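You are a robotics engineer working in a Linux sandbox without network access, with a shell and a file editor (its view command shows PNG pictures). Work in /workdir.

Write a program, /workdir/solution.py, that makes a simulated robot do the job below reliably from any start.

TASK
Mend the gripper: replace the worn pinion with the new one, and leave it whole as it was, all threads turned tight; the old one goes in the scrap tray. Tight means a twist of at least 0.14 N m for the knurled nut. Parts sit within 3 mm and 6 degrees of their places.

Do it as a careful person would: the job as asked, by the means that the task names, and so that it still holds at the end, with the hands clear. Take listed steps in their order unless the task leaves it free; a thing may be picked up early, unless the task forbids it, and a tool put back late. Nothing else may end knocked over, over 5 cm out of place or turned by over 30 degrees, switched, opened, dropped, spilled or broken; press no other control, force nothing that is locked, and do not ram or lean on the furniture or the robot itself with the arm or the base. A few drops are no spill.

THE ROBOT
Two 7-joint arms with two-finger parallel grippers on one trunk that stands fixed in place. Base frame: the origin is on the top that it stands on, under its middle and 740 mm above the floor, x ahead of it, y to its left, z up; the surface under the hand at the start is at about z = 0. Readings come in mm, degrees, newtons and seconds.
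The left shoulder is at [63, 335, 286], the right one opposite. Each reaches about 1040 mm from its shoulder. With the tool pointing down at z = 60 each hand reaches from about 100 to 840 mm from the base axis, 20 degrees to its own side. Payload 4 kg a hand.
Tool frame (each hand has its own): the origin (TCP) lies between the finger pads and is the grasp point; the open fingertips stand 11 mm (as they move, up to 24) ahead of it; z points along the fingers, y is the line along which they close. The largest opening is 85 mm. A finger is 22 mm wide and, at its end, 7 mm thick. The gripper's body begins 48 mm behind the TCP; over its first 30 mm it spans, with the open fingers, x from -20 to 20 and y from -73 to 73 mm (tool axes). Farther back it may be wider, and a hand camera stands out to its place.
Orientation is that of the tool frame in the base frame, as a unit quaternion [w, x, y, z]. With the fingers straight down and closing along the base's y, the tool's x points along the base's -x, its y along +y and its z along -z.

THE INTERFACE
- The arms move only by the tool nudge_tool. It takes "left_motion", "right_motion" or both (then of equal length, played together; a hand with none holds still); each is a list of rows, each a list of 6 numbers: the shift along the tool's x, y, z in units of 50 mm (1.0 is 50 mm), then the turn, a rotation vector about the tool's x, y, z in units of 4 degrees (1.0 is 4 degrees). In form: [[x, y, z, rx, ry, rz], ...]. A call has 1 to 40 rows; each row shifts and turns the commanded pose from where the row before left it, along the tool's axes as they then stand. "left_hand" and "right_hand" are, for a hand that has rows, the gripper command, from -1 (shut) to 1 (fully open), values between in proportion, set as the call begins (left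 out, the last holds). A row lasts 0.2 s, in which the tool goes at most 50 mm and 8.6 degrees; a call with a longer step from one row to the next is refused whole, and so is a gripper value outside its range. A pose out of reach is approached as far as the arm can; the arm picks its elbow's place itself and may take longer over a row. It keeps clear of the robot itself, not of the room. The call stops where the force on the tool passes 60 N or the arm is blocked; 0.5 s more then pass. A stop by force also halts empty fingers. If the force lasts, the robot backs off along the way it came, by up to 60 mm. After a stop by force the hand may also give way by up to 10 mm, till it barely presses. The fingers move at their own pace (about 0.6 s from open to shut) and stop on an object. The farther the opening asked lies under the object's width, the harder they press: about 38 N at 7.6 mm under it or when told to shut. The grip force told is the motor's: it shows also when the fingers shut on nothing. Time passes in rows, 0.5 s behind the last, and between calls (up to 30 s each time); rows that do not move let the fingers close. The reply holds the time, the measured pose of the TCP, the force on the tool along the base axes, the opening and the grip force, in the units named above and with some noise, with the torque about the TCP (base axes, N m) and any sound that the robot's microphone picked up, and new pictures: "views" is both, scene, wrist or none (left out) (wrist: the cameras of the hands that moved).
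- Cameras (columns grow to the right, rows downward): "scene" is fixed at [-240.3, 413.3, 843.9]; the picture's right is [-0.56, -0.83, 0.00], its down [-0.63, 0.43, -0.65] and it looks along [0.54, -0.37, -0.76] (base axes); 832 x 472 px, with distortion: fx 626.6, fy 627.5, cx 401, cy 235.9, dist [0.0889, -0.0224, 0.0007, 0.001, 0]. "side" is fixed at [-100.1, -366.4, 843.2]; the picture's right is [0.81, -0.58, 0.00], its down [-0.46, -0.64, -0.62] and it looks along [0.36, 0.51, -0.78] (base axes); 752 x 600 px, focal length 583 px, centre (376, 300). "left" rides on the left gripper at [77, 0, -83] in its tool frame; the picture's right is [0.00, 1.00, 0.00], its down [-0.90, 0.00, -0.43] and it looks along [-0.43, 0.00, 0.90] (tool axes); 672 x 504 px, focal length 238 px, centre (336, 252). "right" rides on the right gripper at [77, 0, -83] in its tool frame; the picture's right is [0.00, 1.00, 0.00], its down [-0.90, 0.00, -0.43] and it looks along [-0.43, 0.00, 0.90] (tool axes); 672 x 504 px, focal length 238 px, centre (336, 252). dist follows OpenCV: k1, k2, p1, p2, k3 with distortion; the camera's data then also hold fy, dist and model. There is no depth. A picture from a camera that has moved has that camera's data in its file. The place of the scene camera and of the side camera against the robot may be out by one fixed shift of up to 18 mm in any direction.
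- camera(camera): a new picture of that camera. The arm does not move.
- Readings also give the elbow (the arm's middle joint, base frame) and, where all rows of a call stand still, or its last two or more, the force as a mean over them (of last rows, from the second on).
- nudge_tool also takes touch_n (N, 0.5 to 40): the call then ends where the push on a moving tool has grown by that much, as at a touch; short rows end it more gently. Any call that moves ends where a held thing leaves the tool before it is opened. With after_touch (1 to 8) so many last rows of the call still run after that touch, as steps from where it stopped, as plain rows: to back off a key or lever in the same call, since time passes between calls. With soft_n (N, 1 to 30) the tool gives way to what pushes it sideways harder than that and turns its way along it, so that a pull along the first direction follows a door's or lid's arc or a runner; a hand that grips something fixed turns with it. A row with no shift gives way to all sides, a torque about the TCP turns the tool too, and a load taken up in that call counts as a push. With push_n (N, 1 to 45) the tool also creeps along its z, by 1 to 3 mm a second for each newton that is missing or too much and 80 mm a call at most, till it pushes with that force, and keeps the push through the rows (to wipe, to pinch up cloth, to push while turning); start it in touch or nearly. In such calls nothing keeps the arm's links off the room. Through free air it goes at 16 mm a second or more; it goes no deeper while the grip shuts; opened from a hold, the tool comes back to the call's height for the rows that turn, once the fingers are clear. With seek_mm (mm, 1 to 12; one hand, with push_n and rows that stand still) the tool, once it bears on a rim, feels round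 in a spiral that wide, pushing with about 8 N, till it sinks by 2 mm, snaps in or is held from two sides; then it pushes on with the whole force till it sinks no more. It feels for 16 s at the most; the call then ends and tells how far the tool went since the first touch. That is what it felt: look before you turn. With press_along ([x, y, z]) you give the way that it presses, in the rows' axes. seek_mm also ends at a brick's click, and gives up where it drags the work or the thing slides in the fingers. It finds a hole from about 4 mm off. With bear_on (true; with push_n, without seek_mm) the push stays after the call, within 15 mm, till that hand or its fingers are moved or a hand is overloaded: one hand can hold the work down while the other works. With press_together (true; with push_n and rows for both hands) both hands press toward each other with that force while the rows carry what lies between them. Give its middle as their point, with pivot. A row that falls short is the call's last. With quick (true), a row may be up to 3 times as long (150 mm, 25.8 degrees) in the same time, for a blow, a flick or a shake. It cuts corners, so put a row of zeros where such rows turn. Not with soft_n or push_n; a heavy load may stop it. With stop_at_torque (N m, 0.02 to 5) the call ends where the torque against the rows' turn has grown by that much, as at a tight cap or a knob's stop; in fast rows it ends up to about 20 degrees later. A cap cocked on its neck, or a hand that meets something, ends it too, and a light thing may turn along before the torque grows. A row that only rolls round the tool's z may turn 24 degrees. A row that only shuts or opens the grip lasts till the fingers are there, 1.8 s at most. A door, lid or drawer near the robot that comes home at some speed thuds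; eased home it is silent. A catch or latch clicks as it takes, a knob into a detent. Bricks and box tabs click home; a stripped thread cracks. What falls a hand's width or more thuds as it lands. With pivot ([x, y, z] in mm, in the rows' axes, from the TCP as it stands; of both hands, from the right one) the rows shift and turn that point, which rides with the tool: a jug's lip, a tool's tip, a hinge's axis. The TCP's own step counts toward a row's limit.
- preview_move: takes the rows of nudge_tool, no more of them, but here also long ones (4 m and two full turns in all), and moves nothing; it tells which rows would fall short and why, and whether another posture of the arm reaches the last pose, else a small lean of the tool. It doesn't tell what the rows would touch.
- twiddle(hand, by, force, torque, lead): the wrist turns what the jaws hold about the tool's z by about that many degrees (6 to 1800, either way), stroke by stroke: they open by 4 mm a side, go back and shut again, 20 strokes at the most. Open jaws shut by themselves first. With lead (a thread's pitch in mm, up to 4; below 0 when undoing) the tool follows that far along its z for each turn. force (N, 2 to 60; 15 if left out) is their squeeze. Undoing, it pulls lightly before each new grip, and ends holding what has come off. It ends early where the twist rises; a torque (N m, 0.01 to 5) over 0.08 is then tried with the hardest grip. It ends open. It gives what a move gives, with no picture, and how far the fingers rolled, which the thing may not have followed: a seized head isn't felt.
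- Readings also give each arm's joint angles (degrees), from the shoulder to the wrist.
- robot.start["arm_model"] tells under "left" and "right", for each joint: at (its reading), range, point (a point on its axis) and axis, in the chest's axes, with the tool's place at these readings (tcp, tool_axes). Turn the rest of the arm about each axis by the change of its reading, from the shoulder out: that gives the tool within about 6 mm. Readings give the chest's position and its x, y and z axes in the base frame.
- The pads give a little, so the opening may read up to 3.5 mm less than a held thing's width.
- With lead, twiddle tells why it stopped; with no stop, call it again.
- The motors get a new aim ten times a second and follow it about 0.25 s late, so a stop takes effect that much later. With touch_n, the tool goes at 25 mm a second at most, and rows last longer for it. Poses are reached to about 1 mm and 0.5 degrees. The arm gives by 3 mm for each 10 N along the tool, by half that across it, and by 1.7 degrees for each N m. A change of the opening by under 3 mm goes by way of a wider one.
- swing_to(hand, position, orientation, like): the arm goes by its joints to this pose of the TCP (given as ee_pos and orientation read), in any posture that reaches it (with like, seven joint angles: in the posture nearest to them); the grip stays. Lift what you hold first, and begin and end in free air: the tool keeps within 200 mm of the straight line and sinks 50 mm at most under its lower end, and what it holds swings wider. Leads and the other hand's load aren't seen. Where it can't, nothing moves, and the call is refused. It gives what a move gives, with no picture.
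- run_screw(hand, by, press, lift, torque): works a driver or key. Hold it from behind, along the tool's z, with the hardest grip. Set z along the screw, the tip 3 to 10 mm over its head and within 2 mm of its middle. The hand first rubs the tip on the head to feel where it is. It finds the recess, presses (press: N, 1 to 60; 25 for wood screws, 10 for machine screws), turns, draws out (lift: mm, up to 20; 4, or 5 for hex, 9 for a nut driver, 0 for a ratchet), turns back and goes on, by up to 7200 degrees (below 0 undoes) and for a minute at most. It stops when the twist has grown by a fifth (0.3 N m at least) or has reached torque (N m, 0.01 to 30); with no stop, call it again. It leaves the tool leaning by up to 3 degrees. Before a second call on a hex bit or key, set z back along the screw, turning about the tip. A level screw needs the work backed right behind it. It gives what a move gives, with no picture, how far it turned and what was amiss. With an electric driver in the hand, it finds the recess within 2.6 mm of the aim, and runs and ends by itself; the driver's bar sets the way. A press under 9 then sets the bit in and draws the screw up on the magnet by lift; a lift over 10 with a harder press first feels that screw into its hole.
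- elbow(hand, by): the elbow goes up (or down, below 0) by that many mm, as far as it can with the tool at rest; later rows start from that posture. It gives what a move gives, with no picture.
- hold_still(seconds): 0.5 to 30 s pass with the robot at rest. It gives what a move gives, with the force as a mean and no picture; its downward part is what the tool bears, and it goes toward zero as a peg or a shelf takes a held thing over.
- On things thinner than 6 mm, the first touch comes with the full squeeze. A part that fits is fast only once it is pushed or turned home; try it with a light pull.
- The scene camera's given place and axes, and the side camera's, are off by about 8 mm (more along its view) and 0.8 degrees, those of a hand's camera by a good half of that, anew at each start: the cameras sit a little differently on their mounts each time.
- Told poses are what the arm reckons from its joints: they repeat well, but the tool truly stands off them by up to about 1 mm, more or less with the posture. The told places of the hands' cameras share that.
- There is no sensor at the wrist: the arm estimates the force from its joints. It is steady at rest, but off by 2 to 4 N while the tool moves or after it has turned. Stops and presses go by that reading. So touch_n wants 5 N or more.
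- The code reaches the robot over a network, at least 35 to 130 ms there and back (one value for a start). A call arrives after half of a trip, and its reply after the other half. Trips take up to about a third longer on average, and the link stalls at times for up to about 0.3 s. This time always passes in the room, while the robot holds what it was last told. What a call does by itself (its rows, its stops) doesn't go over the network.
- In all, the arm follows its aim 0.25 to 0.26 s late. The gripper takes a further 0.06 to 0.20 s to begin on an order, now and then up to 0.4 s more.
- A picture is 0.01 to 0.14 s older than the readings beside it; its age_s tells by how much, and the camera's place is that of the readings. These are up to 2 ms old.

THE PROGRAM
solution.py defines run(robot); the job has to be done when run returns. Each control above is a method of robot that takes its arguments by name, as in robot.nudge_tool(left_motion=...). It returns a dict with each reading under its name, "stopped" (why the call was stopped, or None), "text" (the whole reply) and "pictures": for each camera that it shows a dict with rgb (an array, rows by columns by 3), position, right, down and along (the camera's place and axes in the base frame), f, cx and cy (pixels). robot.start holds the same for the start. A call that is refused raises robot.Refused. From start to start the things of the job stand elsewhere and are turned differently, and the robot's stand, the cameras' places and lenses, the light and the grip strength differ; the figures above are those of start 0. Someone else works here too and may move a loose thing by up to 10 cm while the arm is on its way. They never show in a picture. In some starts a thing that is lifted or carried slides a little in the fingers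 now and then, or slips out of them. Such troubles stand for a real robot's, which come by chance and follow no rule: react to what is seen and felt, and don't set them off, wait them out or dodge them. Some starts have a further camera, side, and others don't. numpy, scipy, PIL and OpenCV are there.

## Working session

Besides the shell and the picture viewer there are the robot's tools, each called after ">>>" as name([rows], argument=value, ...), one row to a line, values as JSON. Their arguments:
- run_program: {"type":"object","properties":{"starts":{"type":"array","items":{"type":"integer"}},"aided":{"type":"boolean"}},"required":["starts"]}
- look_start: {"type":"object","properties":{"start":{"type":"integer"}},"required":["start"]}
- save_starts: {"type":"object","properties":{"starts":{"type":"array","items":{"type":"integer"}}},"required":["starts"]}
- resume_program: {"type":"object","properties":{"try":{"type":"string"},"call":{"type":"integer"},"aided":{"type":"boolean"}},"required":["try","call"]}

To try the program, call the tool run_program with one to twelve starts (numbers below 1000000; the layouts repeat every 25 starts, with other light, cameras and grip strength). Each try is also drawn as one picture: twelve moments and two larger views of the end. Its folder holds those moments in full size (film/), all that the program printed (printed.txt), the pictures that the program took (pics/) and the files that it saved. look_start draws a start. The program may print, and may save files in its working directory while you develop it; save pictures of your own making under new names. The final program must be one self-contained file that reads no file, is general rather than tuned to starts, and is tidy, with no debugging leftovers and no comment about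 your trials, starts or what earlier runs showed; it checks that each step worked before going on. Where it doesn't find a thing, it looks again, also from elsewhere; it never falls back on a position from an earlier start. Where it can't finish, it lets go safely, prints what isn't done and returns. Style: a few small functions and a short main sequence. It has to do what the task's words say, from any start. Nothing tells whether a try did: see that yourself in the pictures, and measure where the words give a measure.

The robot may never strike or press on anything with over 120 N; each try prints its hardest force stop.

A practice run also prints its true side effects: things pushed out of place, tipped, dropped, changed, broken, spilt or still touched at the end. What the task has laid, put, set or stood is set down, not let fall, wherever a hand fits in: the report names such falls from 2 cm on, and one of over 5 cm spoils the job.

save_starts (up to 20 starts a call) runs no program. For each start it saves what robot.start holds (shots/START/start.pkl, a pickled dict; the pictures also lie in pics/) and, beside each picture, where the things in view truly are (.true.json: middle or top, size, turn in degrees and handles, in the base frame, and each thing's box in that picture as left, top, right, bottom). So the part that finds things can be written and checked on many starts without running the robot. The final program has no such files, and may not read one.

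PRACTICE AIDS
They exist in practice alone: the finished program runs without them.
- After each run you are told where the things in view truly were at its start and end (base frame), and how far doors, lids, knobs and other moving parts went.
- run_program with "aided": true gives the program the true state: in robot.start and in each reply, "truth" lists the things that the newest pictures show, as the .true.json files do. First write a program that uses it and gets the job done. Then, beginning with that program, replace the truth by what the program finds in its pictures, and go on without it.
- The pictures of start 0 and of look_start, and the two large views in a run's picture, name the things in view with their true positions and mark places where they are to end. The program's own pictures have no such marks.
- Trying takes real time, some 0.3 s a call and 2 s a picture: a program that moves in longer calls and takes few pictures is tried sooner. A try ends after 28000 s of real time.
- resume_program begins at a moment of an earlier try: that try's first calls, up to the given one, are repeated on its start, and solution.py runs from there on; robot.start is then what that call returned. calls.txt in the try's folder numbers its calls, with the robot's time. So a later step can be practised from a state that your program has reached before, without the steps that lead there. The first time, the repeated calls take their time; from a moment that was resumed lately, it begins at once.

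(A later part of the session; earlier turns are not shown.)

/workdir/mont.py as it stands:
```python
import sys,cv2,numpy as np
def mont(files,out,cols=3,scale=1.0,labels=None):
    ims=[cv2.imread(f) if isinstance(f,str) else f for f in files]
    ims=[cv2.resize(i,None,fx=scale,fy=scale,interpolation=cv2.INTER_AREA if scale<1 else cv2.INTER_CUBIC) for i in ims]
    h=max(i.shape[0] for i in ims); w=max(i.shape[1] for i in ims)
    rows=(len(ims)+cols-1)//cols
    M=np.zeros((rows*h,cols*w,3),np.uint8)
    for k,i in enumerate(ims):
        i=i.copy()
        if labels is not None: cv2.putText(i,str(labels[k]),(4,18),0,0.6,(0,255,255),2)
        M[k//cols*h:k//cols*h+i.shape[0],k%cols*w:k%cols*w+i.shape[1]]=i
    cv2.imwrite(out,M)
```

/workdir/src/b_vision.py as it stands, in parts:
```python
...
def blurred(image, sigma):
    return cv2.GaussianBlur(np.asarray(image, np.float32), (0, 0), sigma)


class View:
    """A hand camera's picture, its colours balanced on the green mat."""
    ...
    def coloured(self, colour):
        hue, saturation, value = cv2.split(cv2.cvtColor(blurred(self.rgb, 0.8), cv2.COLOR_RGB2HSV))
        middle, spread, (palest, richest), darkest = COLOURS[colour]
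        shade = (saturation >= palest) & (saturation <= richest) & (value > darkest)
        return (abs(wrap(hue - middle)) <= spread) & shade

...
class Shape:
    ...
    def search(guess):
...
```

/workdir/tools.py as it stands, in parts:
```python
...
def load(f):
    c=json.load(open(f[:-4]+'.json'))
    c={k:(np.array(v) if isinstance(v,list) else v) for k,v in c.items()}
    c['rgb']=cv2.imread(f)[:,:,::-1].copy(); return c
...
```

```bash
cd /workdir; sed -n 200,400p src/b_vision.py; cat src/e_bench.py
```

```text
        steps = random.uniform(-1, 1, (batches, 400, 6)) * ranges
        for blur, spread in zip(np.repeat(blurs, 3), np.geomspace(0.12, 0.012, 3 * len(blurs))):
            matches = np.concatenate([matches_at(guess, batch, edges, blur) for batch in steps])
            best = steps.reshape(-1, 6)[np.argsort(-matches)[:20]]
            steps = (np.repeat(best, 20, axis=0) + random.normal(0, spread, (400, 6)) * ranges)[None]
        return Fit(guess.place + best[0, :3], turn(best[0, 3:]) @ guess.axes, matches.max())

    def matches_at(guess, steps, edges, blur):
        places, axes = guess.place + steps[:, None, :3], (turn(steps[:, 3:]) @ guess.axes).mT
        return np.hstack([picture.match(places + points @ axes, tangents @ axes, blur)
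                          for picture, (points, tangents) in zip(pictures, edges)]).mean(axis=1)

    return max(map(search, guesses), key=merit)

# ---------------------------------------------------------------- getting about

PITCHES = (0, -10, 10, -20, 20, -30, 30, 40, 50, 58)
PITCH_RANGE = (-32.0, 60.0)  # beyond it, the camera or the hand's body comes too near the mat
STEADY = 11.0  # the tilt from which a piece still settles upright
PLAY = 11.0  # how much wider than a loose piece the fingers open
LOOK_GAP = 70.0
TRUNK_FOOT = 115.0  # height of the trunk's foot with its bracket
LOOKOUTS = [  # hand, x, y, turn of the wrist, pitch
    ("right", 300, -170, 0, 0), ("right", 250, 30, 0, 0), ("right", 230, 230, 0, 20), ("right", 220, -100, -80, 0),
    ("right", 200, 130, 0, -15), ("right", 350, 100, 0, 0), ("right", 330, -300, 0, 0),
    ("left", 330, 440, 0, 0), ("left", 300, 200, 0, 0), ("left", 180, 60, 0, 0)]


class Bench:
    """The two hands, and what is known of the things in front of them."""

    def __init__(self, robot):
        self.robot = robot
        self.hands = {side: Hand(robot, side) for side in ("right", "left")}
        self.hand = self.hands["right"]
        self.ground = Ground()
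        self.views = []  # the last few pictures
        self.housing = None  # its x runs through the studs, its y along the racks
        self.upset = False  # whether a mishap may have shifted the racks
        self.pieces = []
        self.load = None  # the piece in the hand
        self.grip = None  # its pose in the tool frame
        self.width = 0.0  # and its width between the fingers

    def lookalikes(self, piece):
        """The middles of other pieces that share its shape or a colour with it."""
        return [other.middle for other in self.pieces if other is not piece and other.fit and
                (other.kind.shape is piece.kind.shape or set(other.kind.colours) & set(piece.kind.colours))]

    def look(self):
        view = self.hand.look()
        fixed = np.maximum(self.heights() * (self.relief() > 0), 18 * ndimage.maximum_filter(~self.ground.floor, 5))
        fixed = ndimage.maximum_filter(self.with_arms(fixed), 4)
        levels = view.points_at(np.r_[1:120:8, 120:240:20])
        hits = [fixed[self.ground.cell(points)] > points[..., 2] for points in levels]
        view.backdrop = cv2.resize(np.uint8(np.any(hits, axis=0)), view.own.shape[::-1]) > 0
        self.views = self.views[-3:] + [view]
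        return view

    def look_out(self, side, x, y, roll, pitch):
        """Add a picture from high up to the map; returns it in a list that is empty if the hand cannot get there."""
        self.use(self.hands[side])
        if not self.travel(pose_at((x, y, 325), self.hand.easy_yaw((x, y, 0)) + roll, pitch), LOOK_GAP):
            return []
        self.ground.learn(self.look())
        return self.views[-1:]

    def relief(self):
        """How high the housing and the trunk's foot with its bracket stand on each cell of the map."""
        points, heights = self.ground.points, np.zeros(Ground.CELLS)
        if self.housing is not None:
            x, y, _ = np.abs((points - self.housing.place) @ self.housing.axes).transpose(2, 0, 1)
            for half_x, half_y, inner, top in HOUSING_BLOCKS:
                heights[(x < half_x) & (y < half_y) & (np.hypot(x, y) >= inner)] = top
        heights[(apart(points, [0, 0]) < 54) | ((points[..., 0] < 78) & (abs(points[..., 1]) < 30))] = TRUNK_FOOT
        return heights

    def heights(self, without=None):
        """How high anything may stand on each cell of the map."""
        points, heights, relief = self.ground.points, self.ground.heights(), self.relief()
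        if without is not None and without.fit is not None:
            heights[(apart(points, without.middle) < without.kind.radius + 14) & (heights <= Ground.CLUTTER)] = 0
        heights = np.where(relief > 0, relief, heights)
        for piece in self.pieces:
            if piece.fit is not None and piece is not without and piece is not self.load:
                under = apart(points, piece.middle) < piece.kind.radius
                heights[under] = np.maximum(heights[under], piece.hull[:, 2].max())
        return ndimage.maximum_filter(heights, 3)

    def with_arms(self, heights):
        bases = np.any([apart(self.ground.points, hand.base) < 54 for hand in self.hands.values()], axis=0)
        return np.where(bases, 400, heights)

    def standing_at(self, points, heights):
        """How high things stand at these points, of which the low ones pass under the trunk's bracket."""
        found = heights[self.ground.cell(points)]
        under_bracket = (points[..., 2] < 45) & (abs(apart(points, [0, 0]) - 74) < 20)
        return np.where((found >= TRUNK_FOOT) & under_bracket, 0, found)

    def beside_trunk(self, pose, gap):
        """The pose, drawn away from the trunk till the fingers can rise past its bracket."""
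        fingers, trunk = hand_points(gap)[0] @ tool_axes(pose).T, ndimage.maximum_filter(self.relief(), 7) == TRUNK_FOOT
        while pose[2] < TRUNK_FOOT and trunk[self.ground.cell(pose[:3] + fingers)].any():
            pose = pose + np.r_[4 * heading(bearing_of(pose)), 0, 0, 0]
        return pose

    def way_up(self, gap):
        """The hand's pose or, if the robot itself is in the way above it, a free one nearby that it can rise from."""
        start = self.beside_trunk(self.hand.aim, gap)
        asides = start + np.array([[*size * heading(way), twist, 0, 0]
                                   for size in (25, 50) for twist in (0, -20, 20) for way in YAWS[::3]])
        free = np.hstack(self.overlaps(asides, gap, self.heights(without=self.load))).max(axis=1) < 0
        for pose in [start, *asides[free]] if start[2] < 150 else ():
            if self.hand.can_follow([pose, raised(pose, 80)]):
                return pose
        return start

    def overlaps(self, poses, gap, heights):
        """For each pose, how far the fingers with their load, and the rest of the hand, dip into what is there."""
        fingers, rest = hand_points(gap)
        if self.load:
            fingers = np.vstack([fingers, self.grip.carry(self.load.kind.shape.hull)])
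        places = [poses[:, None, :3] + points @ tool_axes(poses).mT for points in (fingers, rest)]
        return [self.standing_at(points, heights) - points[..., 2] for points in places]

    def path_over(self, stops, gap, heights):
        """Poses along straight legs through the stops, each raised above what stands on or near the way."""
        legs = []
        for a, b in itertools.pairwise(stops):
            count = np.clip(np.ceil(max(apart(a, b) / 34, np.abs(b - a)[3:].sum() / 15.8)), 1, 32 // (len(stops) - 1))
            legs.append(np.linspace(a, b, 3 * int(count), endpoint=False))
        poses = np.vstack([*legs, stops[-1]])
        needed = poses[:, 2] + np.hstack(self.overlaps(poses, gap, heights)).max(axis=1) + 12
        z = np.maximum(poses[:, 2], ndimage.maximum_filter1d(needed, 9))
        poses[:, 2] = np.minimum(np.maximum.accumulate(z), np.maximum.accumulate(z[::-1])[::-1])
        return [*poses[::3], stops[-1]]

    def travel(self, goal, gap=None, hover=0.0):
        """Go over whatever is in the way to `hover` above the goal; False if the arm cannot."""
        hand, heights = self.hand, np.maximum(self.heights(), Ground.CLUTTER - 6)
        if hand.is_flipped() and not self.load:
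            hand.swing_home()
        goal = hand.unwound(goal)
        width = gap or hand.read("finger_gap")
        start, end = self.way_up(width), self.beside_trunk(raised(goal, hover), width)
        middle = (start + end) / 2
        detours = [[], [(260, np.clip(middle[1], -120, 180), middle[2])], [(230, 50, 250)]]
        stops = [[start, *(pose_at(point, hand.easy_yaw(point)) for point in detour), end] for detour in detours]
        paths = [[start, *self.path_over(way, width, heights), raised(goal, hover)] for way in stops]
        for path in sorted(paths, key=lambda path: np.abs(np.diff([hand.aim, *path], axis=0)).sum()):
            if hand.can_follow(path + [goal]):
                hand.move(path, gap)
                hand.raise_elbow()
                if hover:
                    hand.settle()
                return True
        return False

    def ranked(self, hand, poses, gap, costs=0.0, target=None):
        """Those of the poses that the hand can take, the easiest first."""
        poses = np.array(poses).reshape(-1, 6)
        fingers, rest = self.overlaps(poses, gap, self.with_arms(self.heights(without=target)))
        strains = [0.02 * abs(wrap(pose[3] - hand.easy_yaw(pose))) + 0.5 * abs(pose[4]) for pose in poses]
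        costs = costs + 1.6 * np.maximum(fingers, 0).mean(axis=1) + 0.1 * np.maximum(rest.max(axis=1) + 40, 0) + strains
        clear = (fingers.max(axis=1) <= Ground.CLUTTER + 1) & (rest.max(axis=1) < -5)
        return [poses[index] for index in np.argsort(costs) if clear[index] and hand.within_reach(poses[index])]

    def reach(self, poses, gap=None, hover=0.0, **preferences):
        """Bring the hand to `hover` above the easiest of these poses; returns that pose, or None."""
        poses = self.ranked(self.hand, poses, gap or self.hand.read("finger_gap"), **preferences)
        for index in np.unique(np.geomspace(1, len(poses), 24).astype(int)) - 1 if poses else ():
            if self.travel(poses[index], gap, hover):
                return self.hand.unwound(poses[index])
        return None

    def hands_for(self, point):
        """The hands in the order in which they suit for taking something there; the right one is preferred."""
        point = at_height(point, max(point[2], 45))
        poses = np.array([pose_at(point, yaw, pitch) for yaw in YAWS for pitch in PITCHES])
        poses[:, :3] -= FINGERTIP * tool_axes(poses)[:, :, 2]
        leans = {hand: min([abs(pose[4]) for pose in self.ranked(hand, poses, 30)], default=99)
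                 for hand in self.hands.values()}
        return sorted(leans, key=lambda hand: leans[hand] - 15 * (hand.side == "right") - 10 * (hand is self.hand))

    def use(self, hand):
        """Work with this hand from now on; the other one gets out of its way."""
        if hand is not self.hand:
            if not self.travel(self.hand.home()):
                raise Trouble("an arm cannot get out of the other one's way")
            self.hand = hand


# ---------------------------------------------------------------- finding things

def make_ready(bench):
    """Bring both arms into a known posture; one may have to wait for the other."""
    waiting = [bench.hands["left"], bench.hands["right"]]
    for hand in waiting * 2:
        with contextlib.suppress(bench.robot.Refused):
            if hand in waiting:
                hand.swing_home()
                waiting.remove(hand)
    if waiting:
        raise Trouble("the arms cannot be brought into their working posture")


def find_housing(bench):
    """Look down from ever more lookouts for the blue bridge; returns the pictures taken."""
    views = []
    for lookout in [lookout for lookout in LOOKOUTS if lookout[0] == "right"]:
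        views += bench.look_out(*lookout)
        guesses = [(doubt + 0.3 * apart(guess.place, view.camera()[0]), guess) for view in views if len(views) >= 3
                   for doubt, guess in bench.ground.patches(view, "blue", BRIDGE.seat - 8, BRIDGE.area)]
        for _, guess in sorted(guesses, key=lambda pair: pair[0])[:2]:
            bench.housing = calibrate(bench, guess)
            if bench.housing:
                return views
    raise Trouble("the gripper to be mended was not found")


def survey(bench):
    """Measure where the housing stands, calibrate both hands' cameras on it and map the bench."""
    make_ready(bench)
    views = find_housing(bench)
    bench.ground, bench.views = Ground(), views
    for view in views:
        bench.ground.learn(view)
    bench.use(bench.hands["left"])
    calibrate(bench, bench.housing)
    bench.use(bench.hands["right"])


def lid_shots(bench, lid):
    """Pictures of the bridge from all round, each with the pixels of LID_MARKS; also returns the bridge's pose."""
    hand, shots = bench.hand, []
    rings = [Shape([], [(radius, 0, 0, 0)]) for radius in (10.6, 10.6, 14.8)]
    for back, aside, z, roll in [(20, 0, 240, 0), (40, 45, 175, 55), (0, 0, 135, 110), (50, -25, 135, 45),
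                                 (0, 0, 135, -10), (30, -45, 175, -60), (0, 0, 135, -110), (40, 0, 135, -70)]:
        yaw = hand.easy_yaw(lid.place) + roll
        pose = pose_at(at_height(lid.place, z) + turn(UP * yaw) @ [back, aside, 0], yaw)
        if not hand.within_reach(pose) or not bench.travel(pose, 85):
            continue
        view = hand.look()
        seen = fit_shape(LID_SHAPE, [view], [lid], (20, 20, 15), (0, 0, 7), blurs=(4, 1.5, 0))
        note("lid", seen.place, seen.yaw, seen.match)
        if seen.match > 0.25:
            fits = [fit_shape(ring, [view], [Fit(mark, np.eye(3))], (1.5, 1.5, 0), blurs=(0,), batches=1)
                    for ring, mark in zip(rings, seen.carry(LID_MARKS))]
            shots.append((view, view.project(np.array([fit.place for fit in fits]))))
            lid = Fit(at_height(seen.place, BRIDGE.seat), seen.axes) if len(shots) == 1 else lid
        elif not shots:
            break
    return shots, lid


def calibrate(bench, guess):
    """Learn how the camera sits from pictures of the bridge with its nuts; returns the housing's pose or None."""
    mount = bench.hand.mount
    shots, lid = lid_shots(bench, Fit(at_height(guess.place, BRIDGE.seat), guess.axes))

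    def errors(unknown):
        mount[:] = unknown[:6]
        points = Fit(at_height(unknown[6:8], BRIDGE.seat), turn(UP * unknown[8])).carry(LID_MARKS)
        misses = np.concatenate([view.project(points) - pixels for view, pixels in shots])
        return np.r_[misses.real, misses.imag, unknown[:3] / 20, unknown[3:6] / 2]

    if len(shots) >= 4:
        best = optimize.least_squares(errors, np.r_[np.zeros(6), lid.place[:2], lid.yaw], loss="soft_l1", f_scale=0.5).x
        note("calibration", best, np.median(np.abs(errors(best))), np.abs(errors(best)).max())
        if np.median(np.abs(errors(best))) < 0.7:
            return Fit(at_height(best[6:8], 0), turn(UP * best[8]))
    mount[:] = 0
    return None


def look_at(bench, point, views):
    """Add a close picture of the point to these views, from a side that differs from theirs."""
    offsets = np.array([(0, 0, 55), (55, 0, 70), (30, 70, 70), (30, -70, 70)])  # of the point in the tool frame
    poses = np.array([pose_at(point, yaw, pitch) for _ in offsets for yaw in YAWS for pitch in (0, -15, 15, 30)])
    axes, offsets, heights = tool_axes(poses), np.repeat(offsets, len(poses) // len(offsets), axis=0), bench.heights()
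    poses[:, :3] -= np.einsum("nij,nj->ni", axes, offsets)
    poses[:, 2] += np.clip(bench.overlaps(poses, LOOK_GAP, heights)[0].max(axis=1) + 14, 0, 80)
    rays = poses[:, :3] + axes @ CAMERA - point
    sight = point + np.linspace(0.2, 1, 17)[:, None, None] * rays
    beside = ndimage.maximum_filter(heights, 7)[bench.ground.cell(sight)]
    hidden = (beside > np.maximum(sight[..., 2], Ground.CLUTTER)).any(axis=0)
    costs = 25 * hidden + 0.04 * apart(offsets, [0, 0]) + 0.3 * np.maximum(angle_between(rays, UP) - 32, 0)
    for view in views:
        costs += 0.4 * np.maximum(48 - angle_between(rays, view.camera()[0] - point), 0)
    if bench.reach(poses, LOOK_GAP, costs=costs) is not None:
        views.append(bench.look())


def fit_fallen(piece, views, middle, axes):
    """The pose of a piece that lies flat in one of its ways or, if that fits clearly better, leans on something."""
    kind, fits, masks = piece.kind, [], [view.things(piece.kind.colours) for view in views]

    def merit(fit):
        sunk = max(-2 - kind.bottom(fit), 0)
        missed = sum(apart(fit.place, old.place) < 6 and angle_between(fit.axes[:, 2], old.axes[:, 2]) < 25
                     for old, _ in piece.misses)
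        return fit.match + 0.5 * kind.shape.likeness(fit, views, masks) - 0.04 * sunk - 0.03 * missed

    for tilts, lean in ((kind.rests, 0), (np.arange(0, max(45, *kind.rests) + 1, 22.5), 13)):
        twist = np.array([lean, lean, 13])
        fit = fit_shape(kind.shape, views, tumbled(kind, middle, axes, tilts), (7, 7, 8), twist, (3, 1.5), 2, merit)
        for size in (6, 2):
            end_for_end = Fit(fit.carry(-UP * kind.height), fit.axes * [1, -1, -1])
            guesses = [fit] * 3 + [end_for_end] * (180 in kind.rests)
            refined = fit_shape(kind.shape, views, guesses, (size,) * 3, twist * size / 6, (1.5, 1), 3, merit)
            fit = max(fit, refined, key=merit)
        fits.append(fit)
        note("fallen", fit.place, fit.axes[:, 2], fit.match, merit(fit))
    fit = fits[int(merit(fits[1]) > merit(fits[0]) + 0.03)]
    return Fit(fit.place, fit.axes if fit.tilt > 7 else turn(UP * fit.yaw), fit.match, kind.proof - merit(fit))


def stands_upright(kind, fit):
    return fit.match > 0.38 and fit.tilt < 1 and kind.bottom(fit) > -5


def measure(bench, piece, guess, views):
    """Look closely at a place, adding the pictures to these views; returns the pose of the piece there, or None."""
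    kind, colours, upright = piece.kind, piece.kind.colours, turn(UP * guess.yaw)
    twist = (0, 0, 12 * (kind is BRIDGE))
    bench.use(bench.hands_for(guess.place)[0])
    for _ in range(2):
        look_at(bench, guess.place, views)
    if len(views) < 2:
        return None
    fit = fit_shape(kind.shape, views, [guess], (9, 9, 9), twist)
    note("upright", piece.name, fit.place, fit.tilt, fit.match)
    if stands_upright(kind, fit):
        return fit
    for _ in range(2):
        if sum(view.shows(colours, guess.place) for view in views) == 1:  # something hides it from one side
            look_at(bench, guess.place, views)
    views[:] = [view for view in views if view.shows(colours, guess.place)]
    spots = at_height(guess.place, 0) + np.mgrid[-30:31:2.5, -30:31:2.5, 3:100:2.5].reshape(3, -1).T
    spots = spots[spots[:, 2] < ndimage.maximum_filter(bench.relief(), 15)[bench.ground.cell(spots)] + kind.radius + 18]
    for middle in bench.lookalikes(piece):
        spots = spots[apart(spots, middle) > 16]
    blob = blob_among(spots, views, colours, kind.radius) if len(views) >= 2 else None
    if blob is None:
        return None
    fit = fit_shape(kind.shape, views, [Fit(blob + UP * kind.height / 2, upright)], (7, 7, 15), twist, batches=10)
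    if stands_upright(kind, fit):
        return fit
    look_at(bench, blob, views)
    return fit_fallen(piece, views, blob, upright)


def sightings(bench, piece, view):
    """Patches of the piece's colours on the mat or on the housing, each with the doubt that it is the piece."""
    kind, relief, lookalikes = piece.kind, bench.relief(), bench.lookalikes(piece)
    for colour, level in itertools.product(kind.colours, (0, 45)):
        for doubt, patch in bench.ground.patches(view, colour, level + 0.7 * kind.height, kind.area):
            fit = Fit(at_height(patch.place, level + kind.height), patch.axes)
            if any(view.in_line(patch.place, other) for other in lookalikes):
                continue
            if not level:
                yield doubt, fit
            elif 20 < relief[bench.ground.cell(fit.place)] < TRUNK_FOOT:
                yield 0.5 * doubt, fit


def guesses_for(bench, piece):
    """Places where the piece may be: where it last was, then where its colour shows from ever more lookouts."""
    last, found = piece.fit, []
    near = (last or bench.housing).place
    lookouts = sorted(LOOKOUTS, key=lambda lookout: apart(lookout[1:3], near) + 400 * (lookout[0] == "left"))
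    tried = [near] if last else []
    if last:
        yield last
    for patience, lookout in zip(itertools.count(125, 5), [None, *lookouts, "again"]):
        if lookout == "again":
            patience, tried = 250, []
        for view in bench.views if lookout in (None, "again") else bench.look_out(*lookout):
            found += [(doubt + (min(apart(guess.place, near), 200) * 0.4 if last else 0), guess)
                      for doubt, guess in sightings(bench, piece, view)]
        heights = bench.with_arms(bench.heights(without=piece))
        for doubt, guess in sorted(found, key=lambda pair: pair[0]):
            new = all(apart(guess.place, place) > 18 for place in tried)
            if doubt < patience and new and bench.standing_at(guess.place, heights) < TRUNK_FOOT:
                note("guess", piece.name, guess.place, doubt)
                tried.append(guess.place)
                yield guess


def is_plausible(bench, piece, fit, views):
    """Whether this pose rests on the mat or the housing and is not a lookalike's; a bearing must show its red seal."""
    hull, middle = fit.carry(piece.kind.shape.hull), fit.carry(-UP * piece.kind.height / 2)
    borne = -5 < piece.kind.bottom(fit) < (100 if bench.relief()[bench.ground.cell(hull)].any() else 10)
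    alone = all(apart(middle, other) > 12 for other in bench.lookalikes(piece))
    return borne and alone and (piece.kind is not BEARING or any(view.shows(["seal"], middle, 0.015) for view in views))


def locate(bench, piece):
    """Find a piece and measure its pose; if no pose is beyond doubt, take the best that comes near."""
    fits = []
    for guess in itertools.islice(guesses_for(bench, piece), 16):
        views = []
        fit = measure(bench, piece, guess, views)
        note("locate", piece.name, guess.place, (fit or guess).place, (fit or guess).yaw, (fit or guess).tilt, fit and (round(fit.match, 2), round(fit.doubt, 2)), truth_of(bench, piece, fit or guess))
        if fit and fit.doubt < 0.15 and is_plausible(bench, piece, fit, views):
            if piece.kind is NEW_PINION and fit.tilt < 1:
                fit.axes = turn(UP * tooth_yaw(views, fit.place))
            fits.append(fit)
            if fit.doubt <= 0:
                break
    if not fits:
        raise Trouble(f"the {piece.name} was not found")
    piece.fit = min(fits, key=lambda fit: fit.doubt)
    bottom = piece.kind.bottom(piece.fit)
    piece.fit.place[2] -= bottom if abs(bottom) < 2 else 0  # it lies on the mat


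def seen_at(bench, piece, fit, within):
    """Whether a new picture shows the piece upright within so many millimetres of this pose."""
    seen = fit_shape(piece.kind.shape, [bench.look()], [fit], (within + 2, within + 2, 0), (0, 0, 3), batches=2)
    note("seen_at", piece.name, fit.place, seen.place - fit.place, seen.match, truth_of(bench, piece, fit))
    return seen.match > 0.25 and apart(seen.place, fit.place) < within


def find_tray(bench):
    for lookout in sorted(LOOKOUTS, key=lambda lookout: (lookout[0] == "left", lookout[2] > 0, -lookout[2])):
        for view in bench.look_out(*lookout):
            for doubt, patch in bench.ground.patches(view, "red", TRAY[2] / 2, TRAY[0] * TRAY[1]):
                note("tray", patch.place, patch.yaw, doubt)
                if doubt < 60:
                    return patch
    raise Trouble("the scrap tray was not found")
```

```bash
cd /workdir; cat > t_bal.py <<'E'
from t_lib import *
def pic(f):
    j=json.load(open(f[:-4]+'.json'))
    return j
import sys
for f in sorted(glob.glob('runs/031_start221/pics/0*_right.png'))+['runs/031_start221/pics/000_left.png']:
    rgb=cv2.imread(f)[:,:,::-1].astype(np.float32)
    v=View(dict(rgb=rgb,cx=336,cy=252),np.zeros(6),85)
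    v.rgb=rgb
    h,s,val=cv2.split(cv2.cvtColor(blurred(rgb,0.8),cv2.COLOR_RGB2HSV))
    g=(h>60)&(h<200)&(s>0.1)&(val>15)
    print(f[-13:], 'mat share',round(v.coloured('mat').mean(),3),'greenish share',round(g.mean(),3),'hue',np.percentile(h[g],[10,50,90]),'sat',np.percentile(s[g],[10,50,90]),np.median(rgb[g],axis=0))
E
python t_bal.py; cat runs/031_start221/pics/009_right.json
```

```text
000_right.png mat share 0.0 greenish share 0.341 hue [64.83 70.08 75.32] sat [0.28 0.29 0.31] [94. 99. 70.]
009_right.png mat share 0.0 greenish share 0.285 hue [63.82 68.94 74.22] sat [0.28 0.29 0.31] [95. 99. 70.]
013_right.png mat share 0.0 greenish share 0.213 hue [64.11 69.23 73.95] sat [0.28 0.29 0.3 ] [ 98. 103.  73.]
016_right.png mat share 0.0 greenish share 0.245 hue [65.59 70.31 74.89] sat [0.28 0.29 0.31] [ 95. 101.  71.]
020_right.png mat share 0.0 greenish share 0.273 hue [64.2  69.14 73.86] sat [0.28 0.29 0.31] [ 97. 102.  72.]
025_right.png mat share 0.0 greenish share 0.202 hue [64.27 69.79 74.49] sat [0.28 0.29 0.3 ] [ 99. 104.  74.]
028_right.png mat share 0.0 greenish share 0.226 hue [64.22 69.2  73.93] sat [0.28 0.29 0.3 ] [95. 99. 71.]
032_right.png mat share 0.0 greenish share 0.23 hue [63.24 68.31 73.03] sat [0.28 0.29 0.3 ] [95. 99. 71.]
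/000_left.png mat share 0.213 greenish share 0.221 hue [128.28 132.25 134.79] sat [0.23 0.25 0.27] [ 79. 106.  85.]
{"position": [363.2, -127.2, 408.3], "right": [0.5539, -0.8326, 0.0033], "down": [-0.7531, -0.4993, 0.4284], "along": [-0.3551, -0.2398, -0.9036], "f": 237.8, "cx": 336.0, "cy": 252.0, "age_s": 0.045}
```

>>> save_starts(starts=[1000,1001,1002,1003,1004,1005,1006,1007,1008,1009,1010,1011,1012,1013,1014,1015,1016,1017,1018,1019])

```text
shots/1000: start.pkl, pics/000_scene.true.json, pics/000_right.true.json, pics/000_left.true.json, pics/000_side.true.json
shots/1001: start.pkl, pics/000_scene.true.json, pics/000_right.true.json, pics/000_left.true.json, pics/000_side.true.json
shots/1002: start.pkl, pics/000_scene.true.json, pics/000_right.true.json, pics/000_left.true.json, pics/000_side.true.json
shots/1003: start.pkl, pics/000_scene.true.json, pics/000_right.true.json, pics/000_left.true.json, pics/000_side.true.json
shots/1004: start.pkl, pics/000_scene.true.json, pics/000_right.true.json, pics/000_left.true.json, pics/000_side.true.json
shots/1005: start.pkl, pics/000_scene.true.json, pics/000_right.true.json, pics/000_left.true.json, pics/000_side.true.json
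shots/1006: start.pkl, pics/000_scene.true.json, pics/000_right.true.json, pics/000_left.true.json, pics/000_side.true.json
shots/1007: start.pkl, pics/000_scene.true.json, pics/000_right.true.json, pics/000_left.true.json, pics/000_side.true.json
shots/1008: start.pkl, pics/000_scene.true.json, pics/000_right.true.json, pics/000_left.true.json, pics/000_side.true.json
shots/1009: start.pkl, pics/000_scene.true.json, pics/000_right.true.json, pics/000_left.true.json, pics/000_side.true.json
shots/1010: start.pkl, pics/000_scene.true.json, pics/000_right.true.json, pics/000_left.true.json, pics/000_side.true.json
shots/1011: start.pkl, pics/000_scene.true.json, pics/000_right.true.json, pics/000_left.true.json, pics/000_side.true.json
shots/1012: start.pkl, pics/000_scene.true.json, pics/000_right.true.json, pics/000_left.true.json, pics/000_side.true.json
shots/1013: start.pkl, pics/000_scene.true.json, pics/000_right.true.json, pics/000_left.true.json, pics/000_side.true.json
shots/1014: start.pkl, pics/000_scene.true.json, pics/000_right.true.json, pics/000_left.true.json, pics/000_side.true.json
shots/1015: start.pkl, pics/000_scene.true.json, pics/000_right.true.json, pics/000_left.true.json, pics/000_side.true.json
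shots/1016: start.pkl, pics/000_scene.true.json, pics/000_right.true.json, pics/000_left.true.json, pics/000_side.true.json
shots/1017: start.pkl, pics/000_scene.true.json, pics/000_right.true.json, pics/000_left.true.json, pics/000_side.true.json
shots/1018: start.pkl, pics/000_scene.true.json, pics/000_right.true.json, pics/000_left.true.json, pics/000_side.true.json
shots/1019: start.pkl, pics/000_scene.true.json, pics/000_right.true.json, pics/000_left.true.json, pics/000_side.true.json
```

```bash
cd /workdir; cat src/d_parts.py; ls shots/1000 shots/1000/pics; cat shots/1000/pics/*right.true.json | head -c 1500
```

```text
# ---------------------------------------------------------------- the parts

@dataclass
class Kind:
    shape: Shape
    colours: tuple
    hold: float  # how far the fingertips reach down over it
    seat: float  # height of its top when fitted
    lead: float  # how far it slides on to get there
    rests: tuple  # the tilts at which it can lie on a flat surface
    proof: float = 0.55  # how well pictures of a fallen one must fit
    period: float = 0.0  # turn after which it fits again; 0 if it is round
    slant: float = 60.0  # of the hand against the studs, at which the fingers pass studs and jaws and grip it true

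    def bottom(self, fit):
        return fit.carry(self.shape.hull)[:, 2].min()

    @property
    def width(self):
        return 2 * self.shape.prisms[0][0]

    @property
    def height(self):
        return -self.shape.hull[:, 2].min()

    @property
    def radius(self):
        return max(apart(self.shape.hull, [0, 0]).max(), 14.0)

    @property
    def area(self):
        return max(np.pi * r * r + 2 * r * (x1 - x0) for r, x0, x1, *_ in self.shape.prisms)


STUD = 37.0  # from the axle
JAW = 38.3  # from the axle to the middle of a jaw's tip
TRAY = (130, 100, 16)
THREAD = 6.0  # turns, of 1 mm each, from tight till a nut is free
STROKE = 220.0  # how far the wrist turns a nut with one grip
TIGHTENING = 0.27  # N m; 0.14 counts as tight
NUT_SHAPE = Shape([(10.9, 0, 0, -12, 0), (6.9, 0, 0, -30, -12)], [(10.6, 0, 0, 0)])
BRIDGE_RIMS = [(14.8, 0, 0, -1), (17, -30, 30, -12), (17, -30, 30, -18), *((3.6, x, x, -12) for x in (-STUD, STUD))]
BRIDGE_SHAPE = Shape([(14.8, 0, 0, -12, -1), (17, -30, 30, -18, -12)], BRIDGE_RIMS)
BEARING_SHAPE = Shape([(11, 0, 0, -7, 0)], [(radius, 0, 0, z) for radius in (5.4, 8.7, 10.8) for z in (0, -7)])
PINION_SHAPE = Shape([(7.9, 0, 0, -12, -0.8), (13.5, 0, 0, -22, -12)],
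                     [(7.9, 0, 0, -0.8), (3.6, 0, 0, -0.8), (3.6, 0, 0, -22), (9.2, 0, 0, -22)])
LID_SHAPE = Shape(BRIDGE_SHAPE.prisms + [(10.6, x, x, 6, 18) for x in (-STUD, STUD)],  # the bridge with its nuts
                  BRIDGE_RIMS[:2] + [(10.6, x, x, 18) for x in (-STUD, STUD)])
LID_MARKS = np.array([(-STUD, 0, 18), (STUD, 0, 18), (0, 0, -1)])  # the tops of the nuts and of the hub
NUT = Kind(NUT_SHAPE, ("grey",), hold=15, seat=88, lead=10, rests=(0, 78, 90, 180))
BRIDGE = Kind(BRIDGE_SHAPE, ("blue",), hold=9.5, seat=70, lead=15, rests=(0, 90, 101), period=180)
BEARING = Kind(BEARING_SHAPE, ("seal", "grey"), hold=5.5, seat=55, lead=8, rests=(0, 90))
WORN_PINION = Kind(PINION_SHAPE, ("brown",), hold=9, seat=48, lead=30, rests=(0, 90, 116, 180), proof=0.33, slant=52.5)
NEW_PINION = replace(WORN_PINION, colours=("gold",), period=30)
HOUSING_BLOCKS = [  # half length along the studs, half length along the racks, least distance from the axle, top
    (55, 85, 0, 8), (14, 78, 0, 20), (46, 56, 0, 24), (29, 56, 0, 36),  # foot plate, clamps, body, racks
    (44, 7, 30, 52), (4, 4, 0, 56), (40, 3, 34, 68), (8, 48, 36, 78)]  # posts, axle, studs, jaws


@dataclass
class Handle:
    width: float  # between the fingers once it is gripped
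    span: float  # what the open fingers have to pass
    core: np.ndarray  # points that the fingers should cover
    yaws: np.ndarray


@dataclass
class Piece:
    name: str
    kind: Kind
    stud: int = 0  # which stud it goes on; 0 for the axle
    fit: Fit = None  # where it was last known to be
    seated: bool = False
    misses: list = field(default_factory=list)  # its supposed pose and the hand's, for grasps that failed

    @property
    def hull(self):
        return self.fit.carry(self.kind.shape.hull)

    @property
    def middle(self):
        return self.fit.carry(-UP * self.kind.height / 2)

    def handles(self):
        """Ways to grip it: across its uppermost round part, or end to end."""
        kind, fit = self.kind, self.fit
        sine, cosine, way = np.sin(np.radians(fit.tilt)), np.cos(np.radians(fit.tilt)), bearing_of(fit.axes[:, 2])
        rounds = [(radius, ends) for radius, x0, x1, *ends in kind.shape.prisms if x0 == x1]
        radius, ends = max(rounds, key=lambda part: sine * part[0] + max(cosine * z for z in part[1]))
        yaws = YAWS
        if sine > 0.17:
            yaws = way + np.array([0, 30, 150, 180, 210, 330])
        elif kind.period:
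            yaws = np.concatenate([fit.yaw + side * kind.slant + np.arange(0, 360, kind.period) for side in (-1, 1)])
        yield Handle(2 * radius, 2 * radius, fit.carry(np.outer(np.linspace(*ends, 7), UP)), yaws)
        if sine > 0.8:
            along = (self.hull - self.middle) @ heading(way)
            core = self.middle + heading(way) * (along.max() + along.min()) / 2
            yield Handle(kind.height, np.ptp(along), core[None], way + np.array([90, 270]))


def tumbled(kind, middle, axes, tilts):
    """Poses, tilted every way, in which a piece may lie with its middle at this point, or as near as the mat allows."""
    turns = [axes @ turn(tilt * heading(way)) for tilt in tilts
             for way in np.linspace(0, 360, max(1, 2 * round(8 * np.sin(np.radians(tilt)))), endpoint=False)]
    fits = [Fit(middle + turned[:, 2] * kind.height / 2, turned) for turned in turns]
    return [Fit(fit.place - UP * min(kind.bottom(fit), 0), fit.axes) for fit in fits]


def tooth_yaw(views, place):
    """The direction of one of the twelve teeth of an upright new pinion."""
    angles = np.arange(0, 360, 2.5)
    ring = place - 12 * UP + np.array([[r * heading(a) for a in angles] for r in (10.5, 11.5, 12.5)])
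    gold = sum(view.sample(view.rgb[..., 0] - view.rgb[..., 2], ring).sum(axis=0) for view in views)
    return np.angle(gold @ np.exp(12j * np.radians(angles)), deg=True) / 12


# ---------------------------------------------------------------- the bench from above

class Ground:
    """A map of where the mat lies bare, and of how high the things on it may be."""
    CELL, CORNER, CELLS = 2.0, np.array([-160.0, -560.0]), (390, 620)
    CLUTTER, TALL, FAR = 32.0, 275.0, 440.0

    def __init__(self):
        grid = np.dstack(np.indices(self.CELLS)) * self.CELL + self.CORNER
        self.points = np.dstack([grid, np.zeros(self.CELLS)])
        self.bare = np.zeros(self.CELLS, bool)
        self.floor = np.zeros(self.CELLS, bool)  # where the mat or the tray has ever shown

    def learn(self, view):
        pixels, eye = view.project(self.points), view.camera()[0]
        plain = (apart(self.points, eye) < 0.3 * eye[2]) & (pixels.imag > 2) & (pixels.imag < 170)
        mat = ndimage.binary_opening(view.things(["mat"]))
        self.bare = (sample(mat, pixels) > 0.5) | (self.bare & ~plain)
        self.floor |= sample(mat | view.things(["red"]), pixels) > 0.5

    def cell(self, points):
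        index = np.clip(np.round((np.asarray(points)[..., :2] - self.CORNER) / self.CELL), 0, np.array(self.CELLS) - 1)
        return tuple(np.moveaxis(index.astype(int), -1, 0))

    def bare_round(self, point, radius):
        """The share of a circle round the point that runs over bare mat."""
        return self.bare[self.cell(point + radius * np.array([heading(yaw) for yaw in YAWS]))].mean()

    def off_limits(self):
        """Wide stretches without mat: the leaflet, what lies beyond the mat and what has not been seen."""
        covered = cv2.morphologyEx(np.uint8(~self.bare), cv2.MORPH_CLOSE, np.ones((5, 5)))
        wide = cv2.morphologyEx(covered, cv2.MORPH_OPEN, np.ones((81, 81)))
        wide = cv2.dilate(wide, np.ones((35, 35))) & cv2.morphologyEx(covered, cv2.MORPH_OPEN, np.ones((21, 21)))
        return (wide > 0) | (self.points[..., 0] > self.FAR)

    def heights(self):
        """What is off limits ahead is taken to slope up as the leaflet does, and to end in a wall."""
        rows, off_limits = np.arange(self.CELLS[0])[:, None], self.off_limits()
        depth = (rows - np.maximum.accumulate(np.where(off_limits & (self.points[..., 0] > 0), 0, rows))) * self.CELL
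        depth = ndimage.maximum_filter(depth, (1, 25)) * off_limits
        covered = cv2.morphologyEx(np.uint8(~self.bare), cv2.MORPH_OPEN, np.ones((3, 3)))
        heights = np.maximum(np.minimum(2.5 * depth, self.TALL), covered * self.CLUTTER)
        heights[self.points[..., 0] > self.FAR + 110] = 900
        return heights

    def patches(self, view, colour, z, area):
        """Patches of a colour at this height, each with the doubt that it is a thing of this area alone on the mat."""
        mask = view.sample(view.things([colour]), self.points + z * UP) > 0.5
        labels, _ = ndimage.label(ndimage.binary_closing(mask, iterations=2))
        misfits = np.abs(np.log(np.bincount(labels.ravel()) * self.CELL ** 2 / area))
        off_limits, found = self.off_limits(), []
        for label in np.flatnonzero(misfits[1:] < 1.8) + 1:
            points = self.points[labels == label]
            middle = points.mean(axis=0)
            if not off_limits[self.cell(middle)]:
                alone = self.bare_round(middle, apart(points, middle).max() + 14)
                doubt = 100 * (1 - alone + max(0, misfits[label] - 0.6))
                along = np.linalg.svd(points - middle, full_matrices=False)[2][0]
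                found.append((doubt, Fit(at_height(middle, z), turn(UP * bearing_of(along)))))
        return sorted(found, key=lambda pair: pair[0])


def hand_points(gap):
    """Points on the outside of the two fingers, and of the rest of the hand, in the tool frame."""
    fingers = [(x, side * (gap / 2 + out), FINGERTIP - back) for side in (-1, 1) for x in np.linspace(-11, 11, 4)
               for back in (0, 11, 22, 33) for out in (0, 8 + 0.35 * back)]
    knuckles = [(x, y * min(gap / 2 + 20 + 0.45 * back, 73), -back) for back in (20, 35, 50, 62)
                for x in np.array([-1, 1]) * min(0.5 * back + 2, 22) for y in (-1, -0.65, -0.3, 0.3, 0.65, 1)]
    body = [45 * heading(angle) - back * UP for angle in range(0, 360, 30)
            for back in (75, 92, 110, 130, 160, 200, 250, 310)]
    camera = [(x, y, -65) for x in (55, 78, 102) for y in (-30, -10, 10, 30)]
    return np.array(fingers, float), np.array(knuckles + body + camera, float)
shots/1000:
pics
start.pkl

shots/1000/pics:
000_left.json
000_left.png
000_left.true.json
000_right.json
000_right.png
000_right.true.json
000_scene.json
000_scene.png
000_scene.true.json
000_side.json
000_side.png
000_side.true.json
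{"time_s": 0.0, "things": [{"name": "gripper housing", "centre": [216.0, 82.0, 34.0], "size": [170.0, 110.0, 67.0], "yaw": -49.0, "tilt": 0, "foot_top_z": [0.0, 67.0], "box": [388, 0, 529, 90]}, {"name": "finger rack", "centre": [217.0, 70.0, 52.0], "size": [72.0, 29.0, 52.0], "yaw": -49.0, "tilt": 0, "foot_top_z": [26.0, 78.0], "box": [437, 0, 475, 25]}, {"name": "finger rack", "centre": [214.0, 94.0, 52.0], "size": [72.0, 29.0, 52.0], "yaw": 131.0, "tilt": 0, "foot_top_z": [26.0, 78.0], "box": [468, 0, 490, 21]}, {"name": "pinion", "centre": [31.0, 81.0, 11.0], "size": [28.0, 28.0, 22.0], "yaw": 100.0, "tilt": 0, "foot_top_z": [0.0, 22.0]}, {"name": "bearing bridge", "centre": [216.0, 82.0, 61.0], "size": [34.0, 94.0, 18.0], "yaw": -49.0, "tilt": 0, "foot_top_z": [52.0, 70.0], "box": [489, 0, 524, 19]}, {"name": "knurled nut", "centre": [188.0, 58.0, 73.0], "size": [22.0, 22.0, 30.0], "yaw": -49.0, "tilt": 0, "foot_top_z": [58.0, 88.0]}, {"name": "knurled nut", "centre": [244.0, 107.0, 73.0], "size": [22.0, 22.0, 30.0], "yaw": -49.0, "tilt": 0, "foot_top_z": [58.0, 88.0], "box": [509, 0, 537, 10]}, {"name": "worn pinion", "centre": [216.0, 82.0, 37.0], "size": [28.0, 28.0, 22.0], "yaw": -49.0, "tilt": 0, "foot_top_z": [26.0, 48.0]}, {"name": "scrap tray", "top": [200.0, -170.0, 4.0], "size": [120.0, 90.0], "yaw": 90.0}, {"name": "leaflet", "centre": [466.0, 98.0, 133.0], "size": [420.0, 193.0, 265.0], "yaw": -80.0, "tilt": 0, "foot_top_z": [0.0, 265.0], "box": [307, 110, 67
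```

>>> save_starts(starts=[1020,1021,1022,1023,1024,1025,1026,1027,1028,1029,1030,1031,1032,1033,1034,1035,1036,1037,1038,1039])

```text
shots/1020: start.pkl, pics/000_scene.true.json, pics/000_right.true.json, pics/000_left.true.json, pics/000_side.true.json
shots/1021: start.pkl, pics/000_scene.true.json, pics/000_right.true.json, pics/000_left.true.json, pics/000_side.true.json
shots/1022: start.pkl, pics/000_scene.true.json, pics/000_right.true.json, pics/000_left.true.json, pics/000_side.true.json
shots/1023: start.pkl, pics/000_scene.true.json, pics/000_right.true.json, pics/000_left.true.json, pics/000_side.true.json
shots/1024: start.pkl, pics/000_scene.true.json, pics/000_right.true.json, pics/000_left.true.json, pics/000_side.true.json
shots/1025: start.pkl, pics/000_scene.true.json, pics/000_right.true.json, pics/000_left.true.json, pics/000_side.true.json
shots/1026: start.pkl, pics/000_scene.true.json, pics/000_right.true.json, pics/000_left.true.json, pics/000_side.true.json
shots/1027: start.pkl, pics/000_scene.true.json, pics/000_right.true.json, pics/000_left.true.json, pics/000_side.true.json
shots/1028: start.pkl, pics/000_scene.true.json, pics/000_right.true.json, pics/000_left.true.json, pics/000_side.true.json
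shots/1029: start.pkl, pics/000_scene.true.json, pics/000_right.true.json, pics/000_left.true.json, pics/000_side.true.json
shots/1030: start.pkl, pics/000_scene.true.json, pics/000_right.true.json, pics/000_left.true.json, pics/000_side.true.json
shots/1031: start.pkl, pics/000_scene.true.json, pics/000_right.true.json, pics/000_left.true.json, pics/000_side.true.json
shots/1032: start.pkl, pics/000_scene.true.json, pics/000_right.true.json, pics/000_left.true.json, pics/000_side.true.json
shots/1033: start.pkl, pics/000_scene.true.json, pics/000_right.true.json, pics/000_left.true.json, pics/000_side.true.json
shots/1034: start.pkl, pics/000_scene.true.json, pics/000_right.true.json, pics/000_left.true.json, pics/000_side.true.json
shots/1035: start.pkl, pics/000_scene.true.json, pics/000_right.true.json, pics/000_left.true.json, pics/000_side.true.json
shots/1036: start.pkl, pics/000_scene.true.json, pics/000_right.true.json, pics/000_left.true.json, pics/000_side.true.json
shots/1037: start.pkl, pics/000_scene.true.json, pics/000_right.true.json, pics/000_left.true.json, pics/000_side.true.json
shots/1038: start.pkl, pics/000_scene.true.json, pics/000_right.true.json, pics/000_left.true.json, pics/000_side.true.json
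shots/1039: start.pkl, pics/000_scene.true.json, pics/000_right.true.json, pics/000_left.true.json, pics/000_side.true.json
```

>>> save_starts(starts=[1040,1041,1042,1043,1044,1045,1046,1047,1048,1049,1050,1051,1052,1053,1054,1055,1056,1057,1058,1059])

```text
shots/1040: start.pkl, pics/000_scene.true.json, pics/000_right.true.json, pics/000_left.true.json, pics/000_side.true.json
shots/1041: start.pkl, pics/000_scene.true.json, pics/000_right.true.json, pics/000_left.true.json, pics/000_side.true.json
shots/1042: start.pkl, pics/000_scene.true.json, pics/000_right.true.json, pics/000_left.true.json, pics/000_side.true.json
shots/1043: start.pkl, pics/000_scene.true.json, pics/000_right.true.json, pics/000_left.true.json, pics/000_side.true.json
shots/1044: start.pkl, pics/000_scene.true.json, pics/000_right.true.json, pics/000_left.true.json, pics/000_side.true.json
shots/1045: start.pkl, pics/000_scene.true.json, pics/000_right.true.json, pics/000_left.true.json, pics/000_side.true.json
shots/1046: start.pkl, pics/000_scene.true.json, pics/000_right.true.json, pics/000_left.true.json, pics/000_side.true.json
shots/1047: start.pkl, pics/000_scene.true.json, pics/000_right.true.json, pics/000_left.true.json, pics/000_side.true.json
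shots/1048: start.pkl, pics/000_scene.true.json, pics/000_right.true.json, pics/000_left.true.json, pics/000_side.true.json
shots/1049: start.pkl, pics/000_scene.true.json, pics/000_right.true.json, pics/000_left.true.json, pics/000_side.true.json
shots/1050: start.pkl, pics/000_scene.true.json, pics/000_right.true.json, pics/000_left.true.json, pics/000_side.true.json
shots/1051: start.pkl, pics/000_scene.true.json, pics/000_right.true.json, pics/000_left.true.json, pics/000_side.true.json
shots/1052: start.pkl, pics/000_scene.true.json, pics/000_right.true.json, pics/000_left.true.json, pics/000_side.true.json
shots/1053: start.pkl, pics/000_scene.true.json, pics/000_right.true.json, pics/000_left.true.json, pics/000_side.true.json
shots/1054: start.pkl, pics/000_scene.true.json, pics/000_right.true.json, pics/000_left.true.json, pics/000_side.true.json
shots/1055: start.pkl, pics/000_scene.true.json, pics/000_right.true.json, pics/000_left.true.json, pics/000_side.true.json
shots/1056: start.pkl, pics/000_scene.true.json, pics/000_right.true.json, pics/000_left.true.json, pics/000_side.true.json
shots/1057: start.pkl, pics/000_scene.true.json, pics/000_right.true.json, pics/000_left.true.json, pics/000_side.true.json
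shots/1058: start.pkl, pics/000_scene.true.json, pics/000_right.true.json, pics/000_left.true.json, pics/000_side.true.json
shots/1059: start.pkl, pics/000_scene.true.json, pics/000_right.true.json, pics/000_left.true.json, pics/000_side.true.json
```

```bash
cd /workdir; cat > t_bal.py <<'E'
from t_lib import *
fs={}
for f in sorted(glob.glob('shots/*/pics/000_[lr]*t.png'))+sorted(glob.glob('runs/*/pics/000_[lr]*t.png')):
    s=int(re.search(r'(\d+)/pics',f).group(1)); fs.setdefault((s,f.split('_')[-1][:-4]),f)
print(len(fs))
ims=[]
for (s,side),f in sorted(fs.items()):
    if side=='right' and s>=100:
        im=cv2.resize(cv2.imread(f),(168,126),interpolation=cv2.INTER_AREA); cv2.putText(im,str(s),(2,12),0,0.4,(0,0,255),1); ims.append(im)
while len(ims)%10: ims.append(ims[0]*0)
cv2.imwrite('m_casts.png',np.vstack([np.hstack(ims[i:i+10]) for i in range(0,len(ims),10)]))
pickle.dump(fs,open('t_fs.pkl','wb'))
E
python t_bal.py
```

```text
292
```

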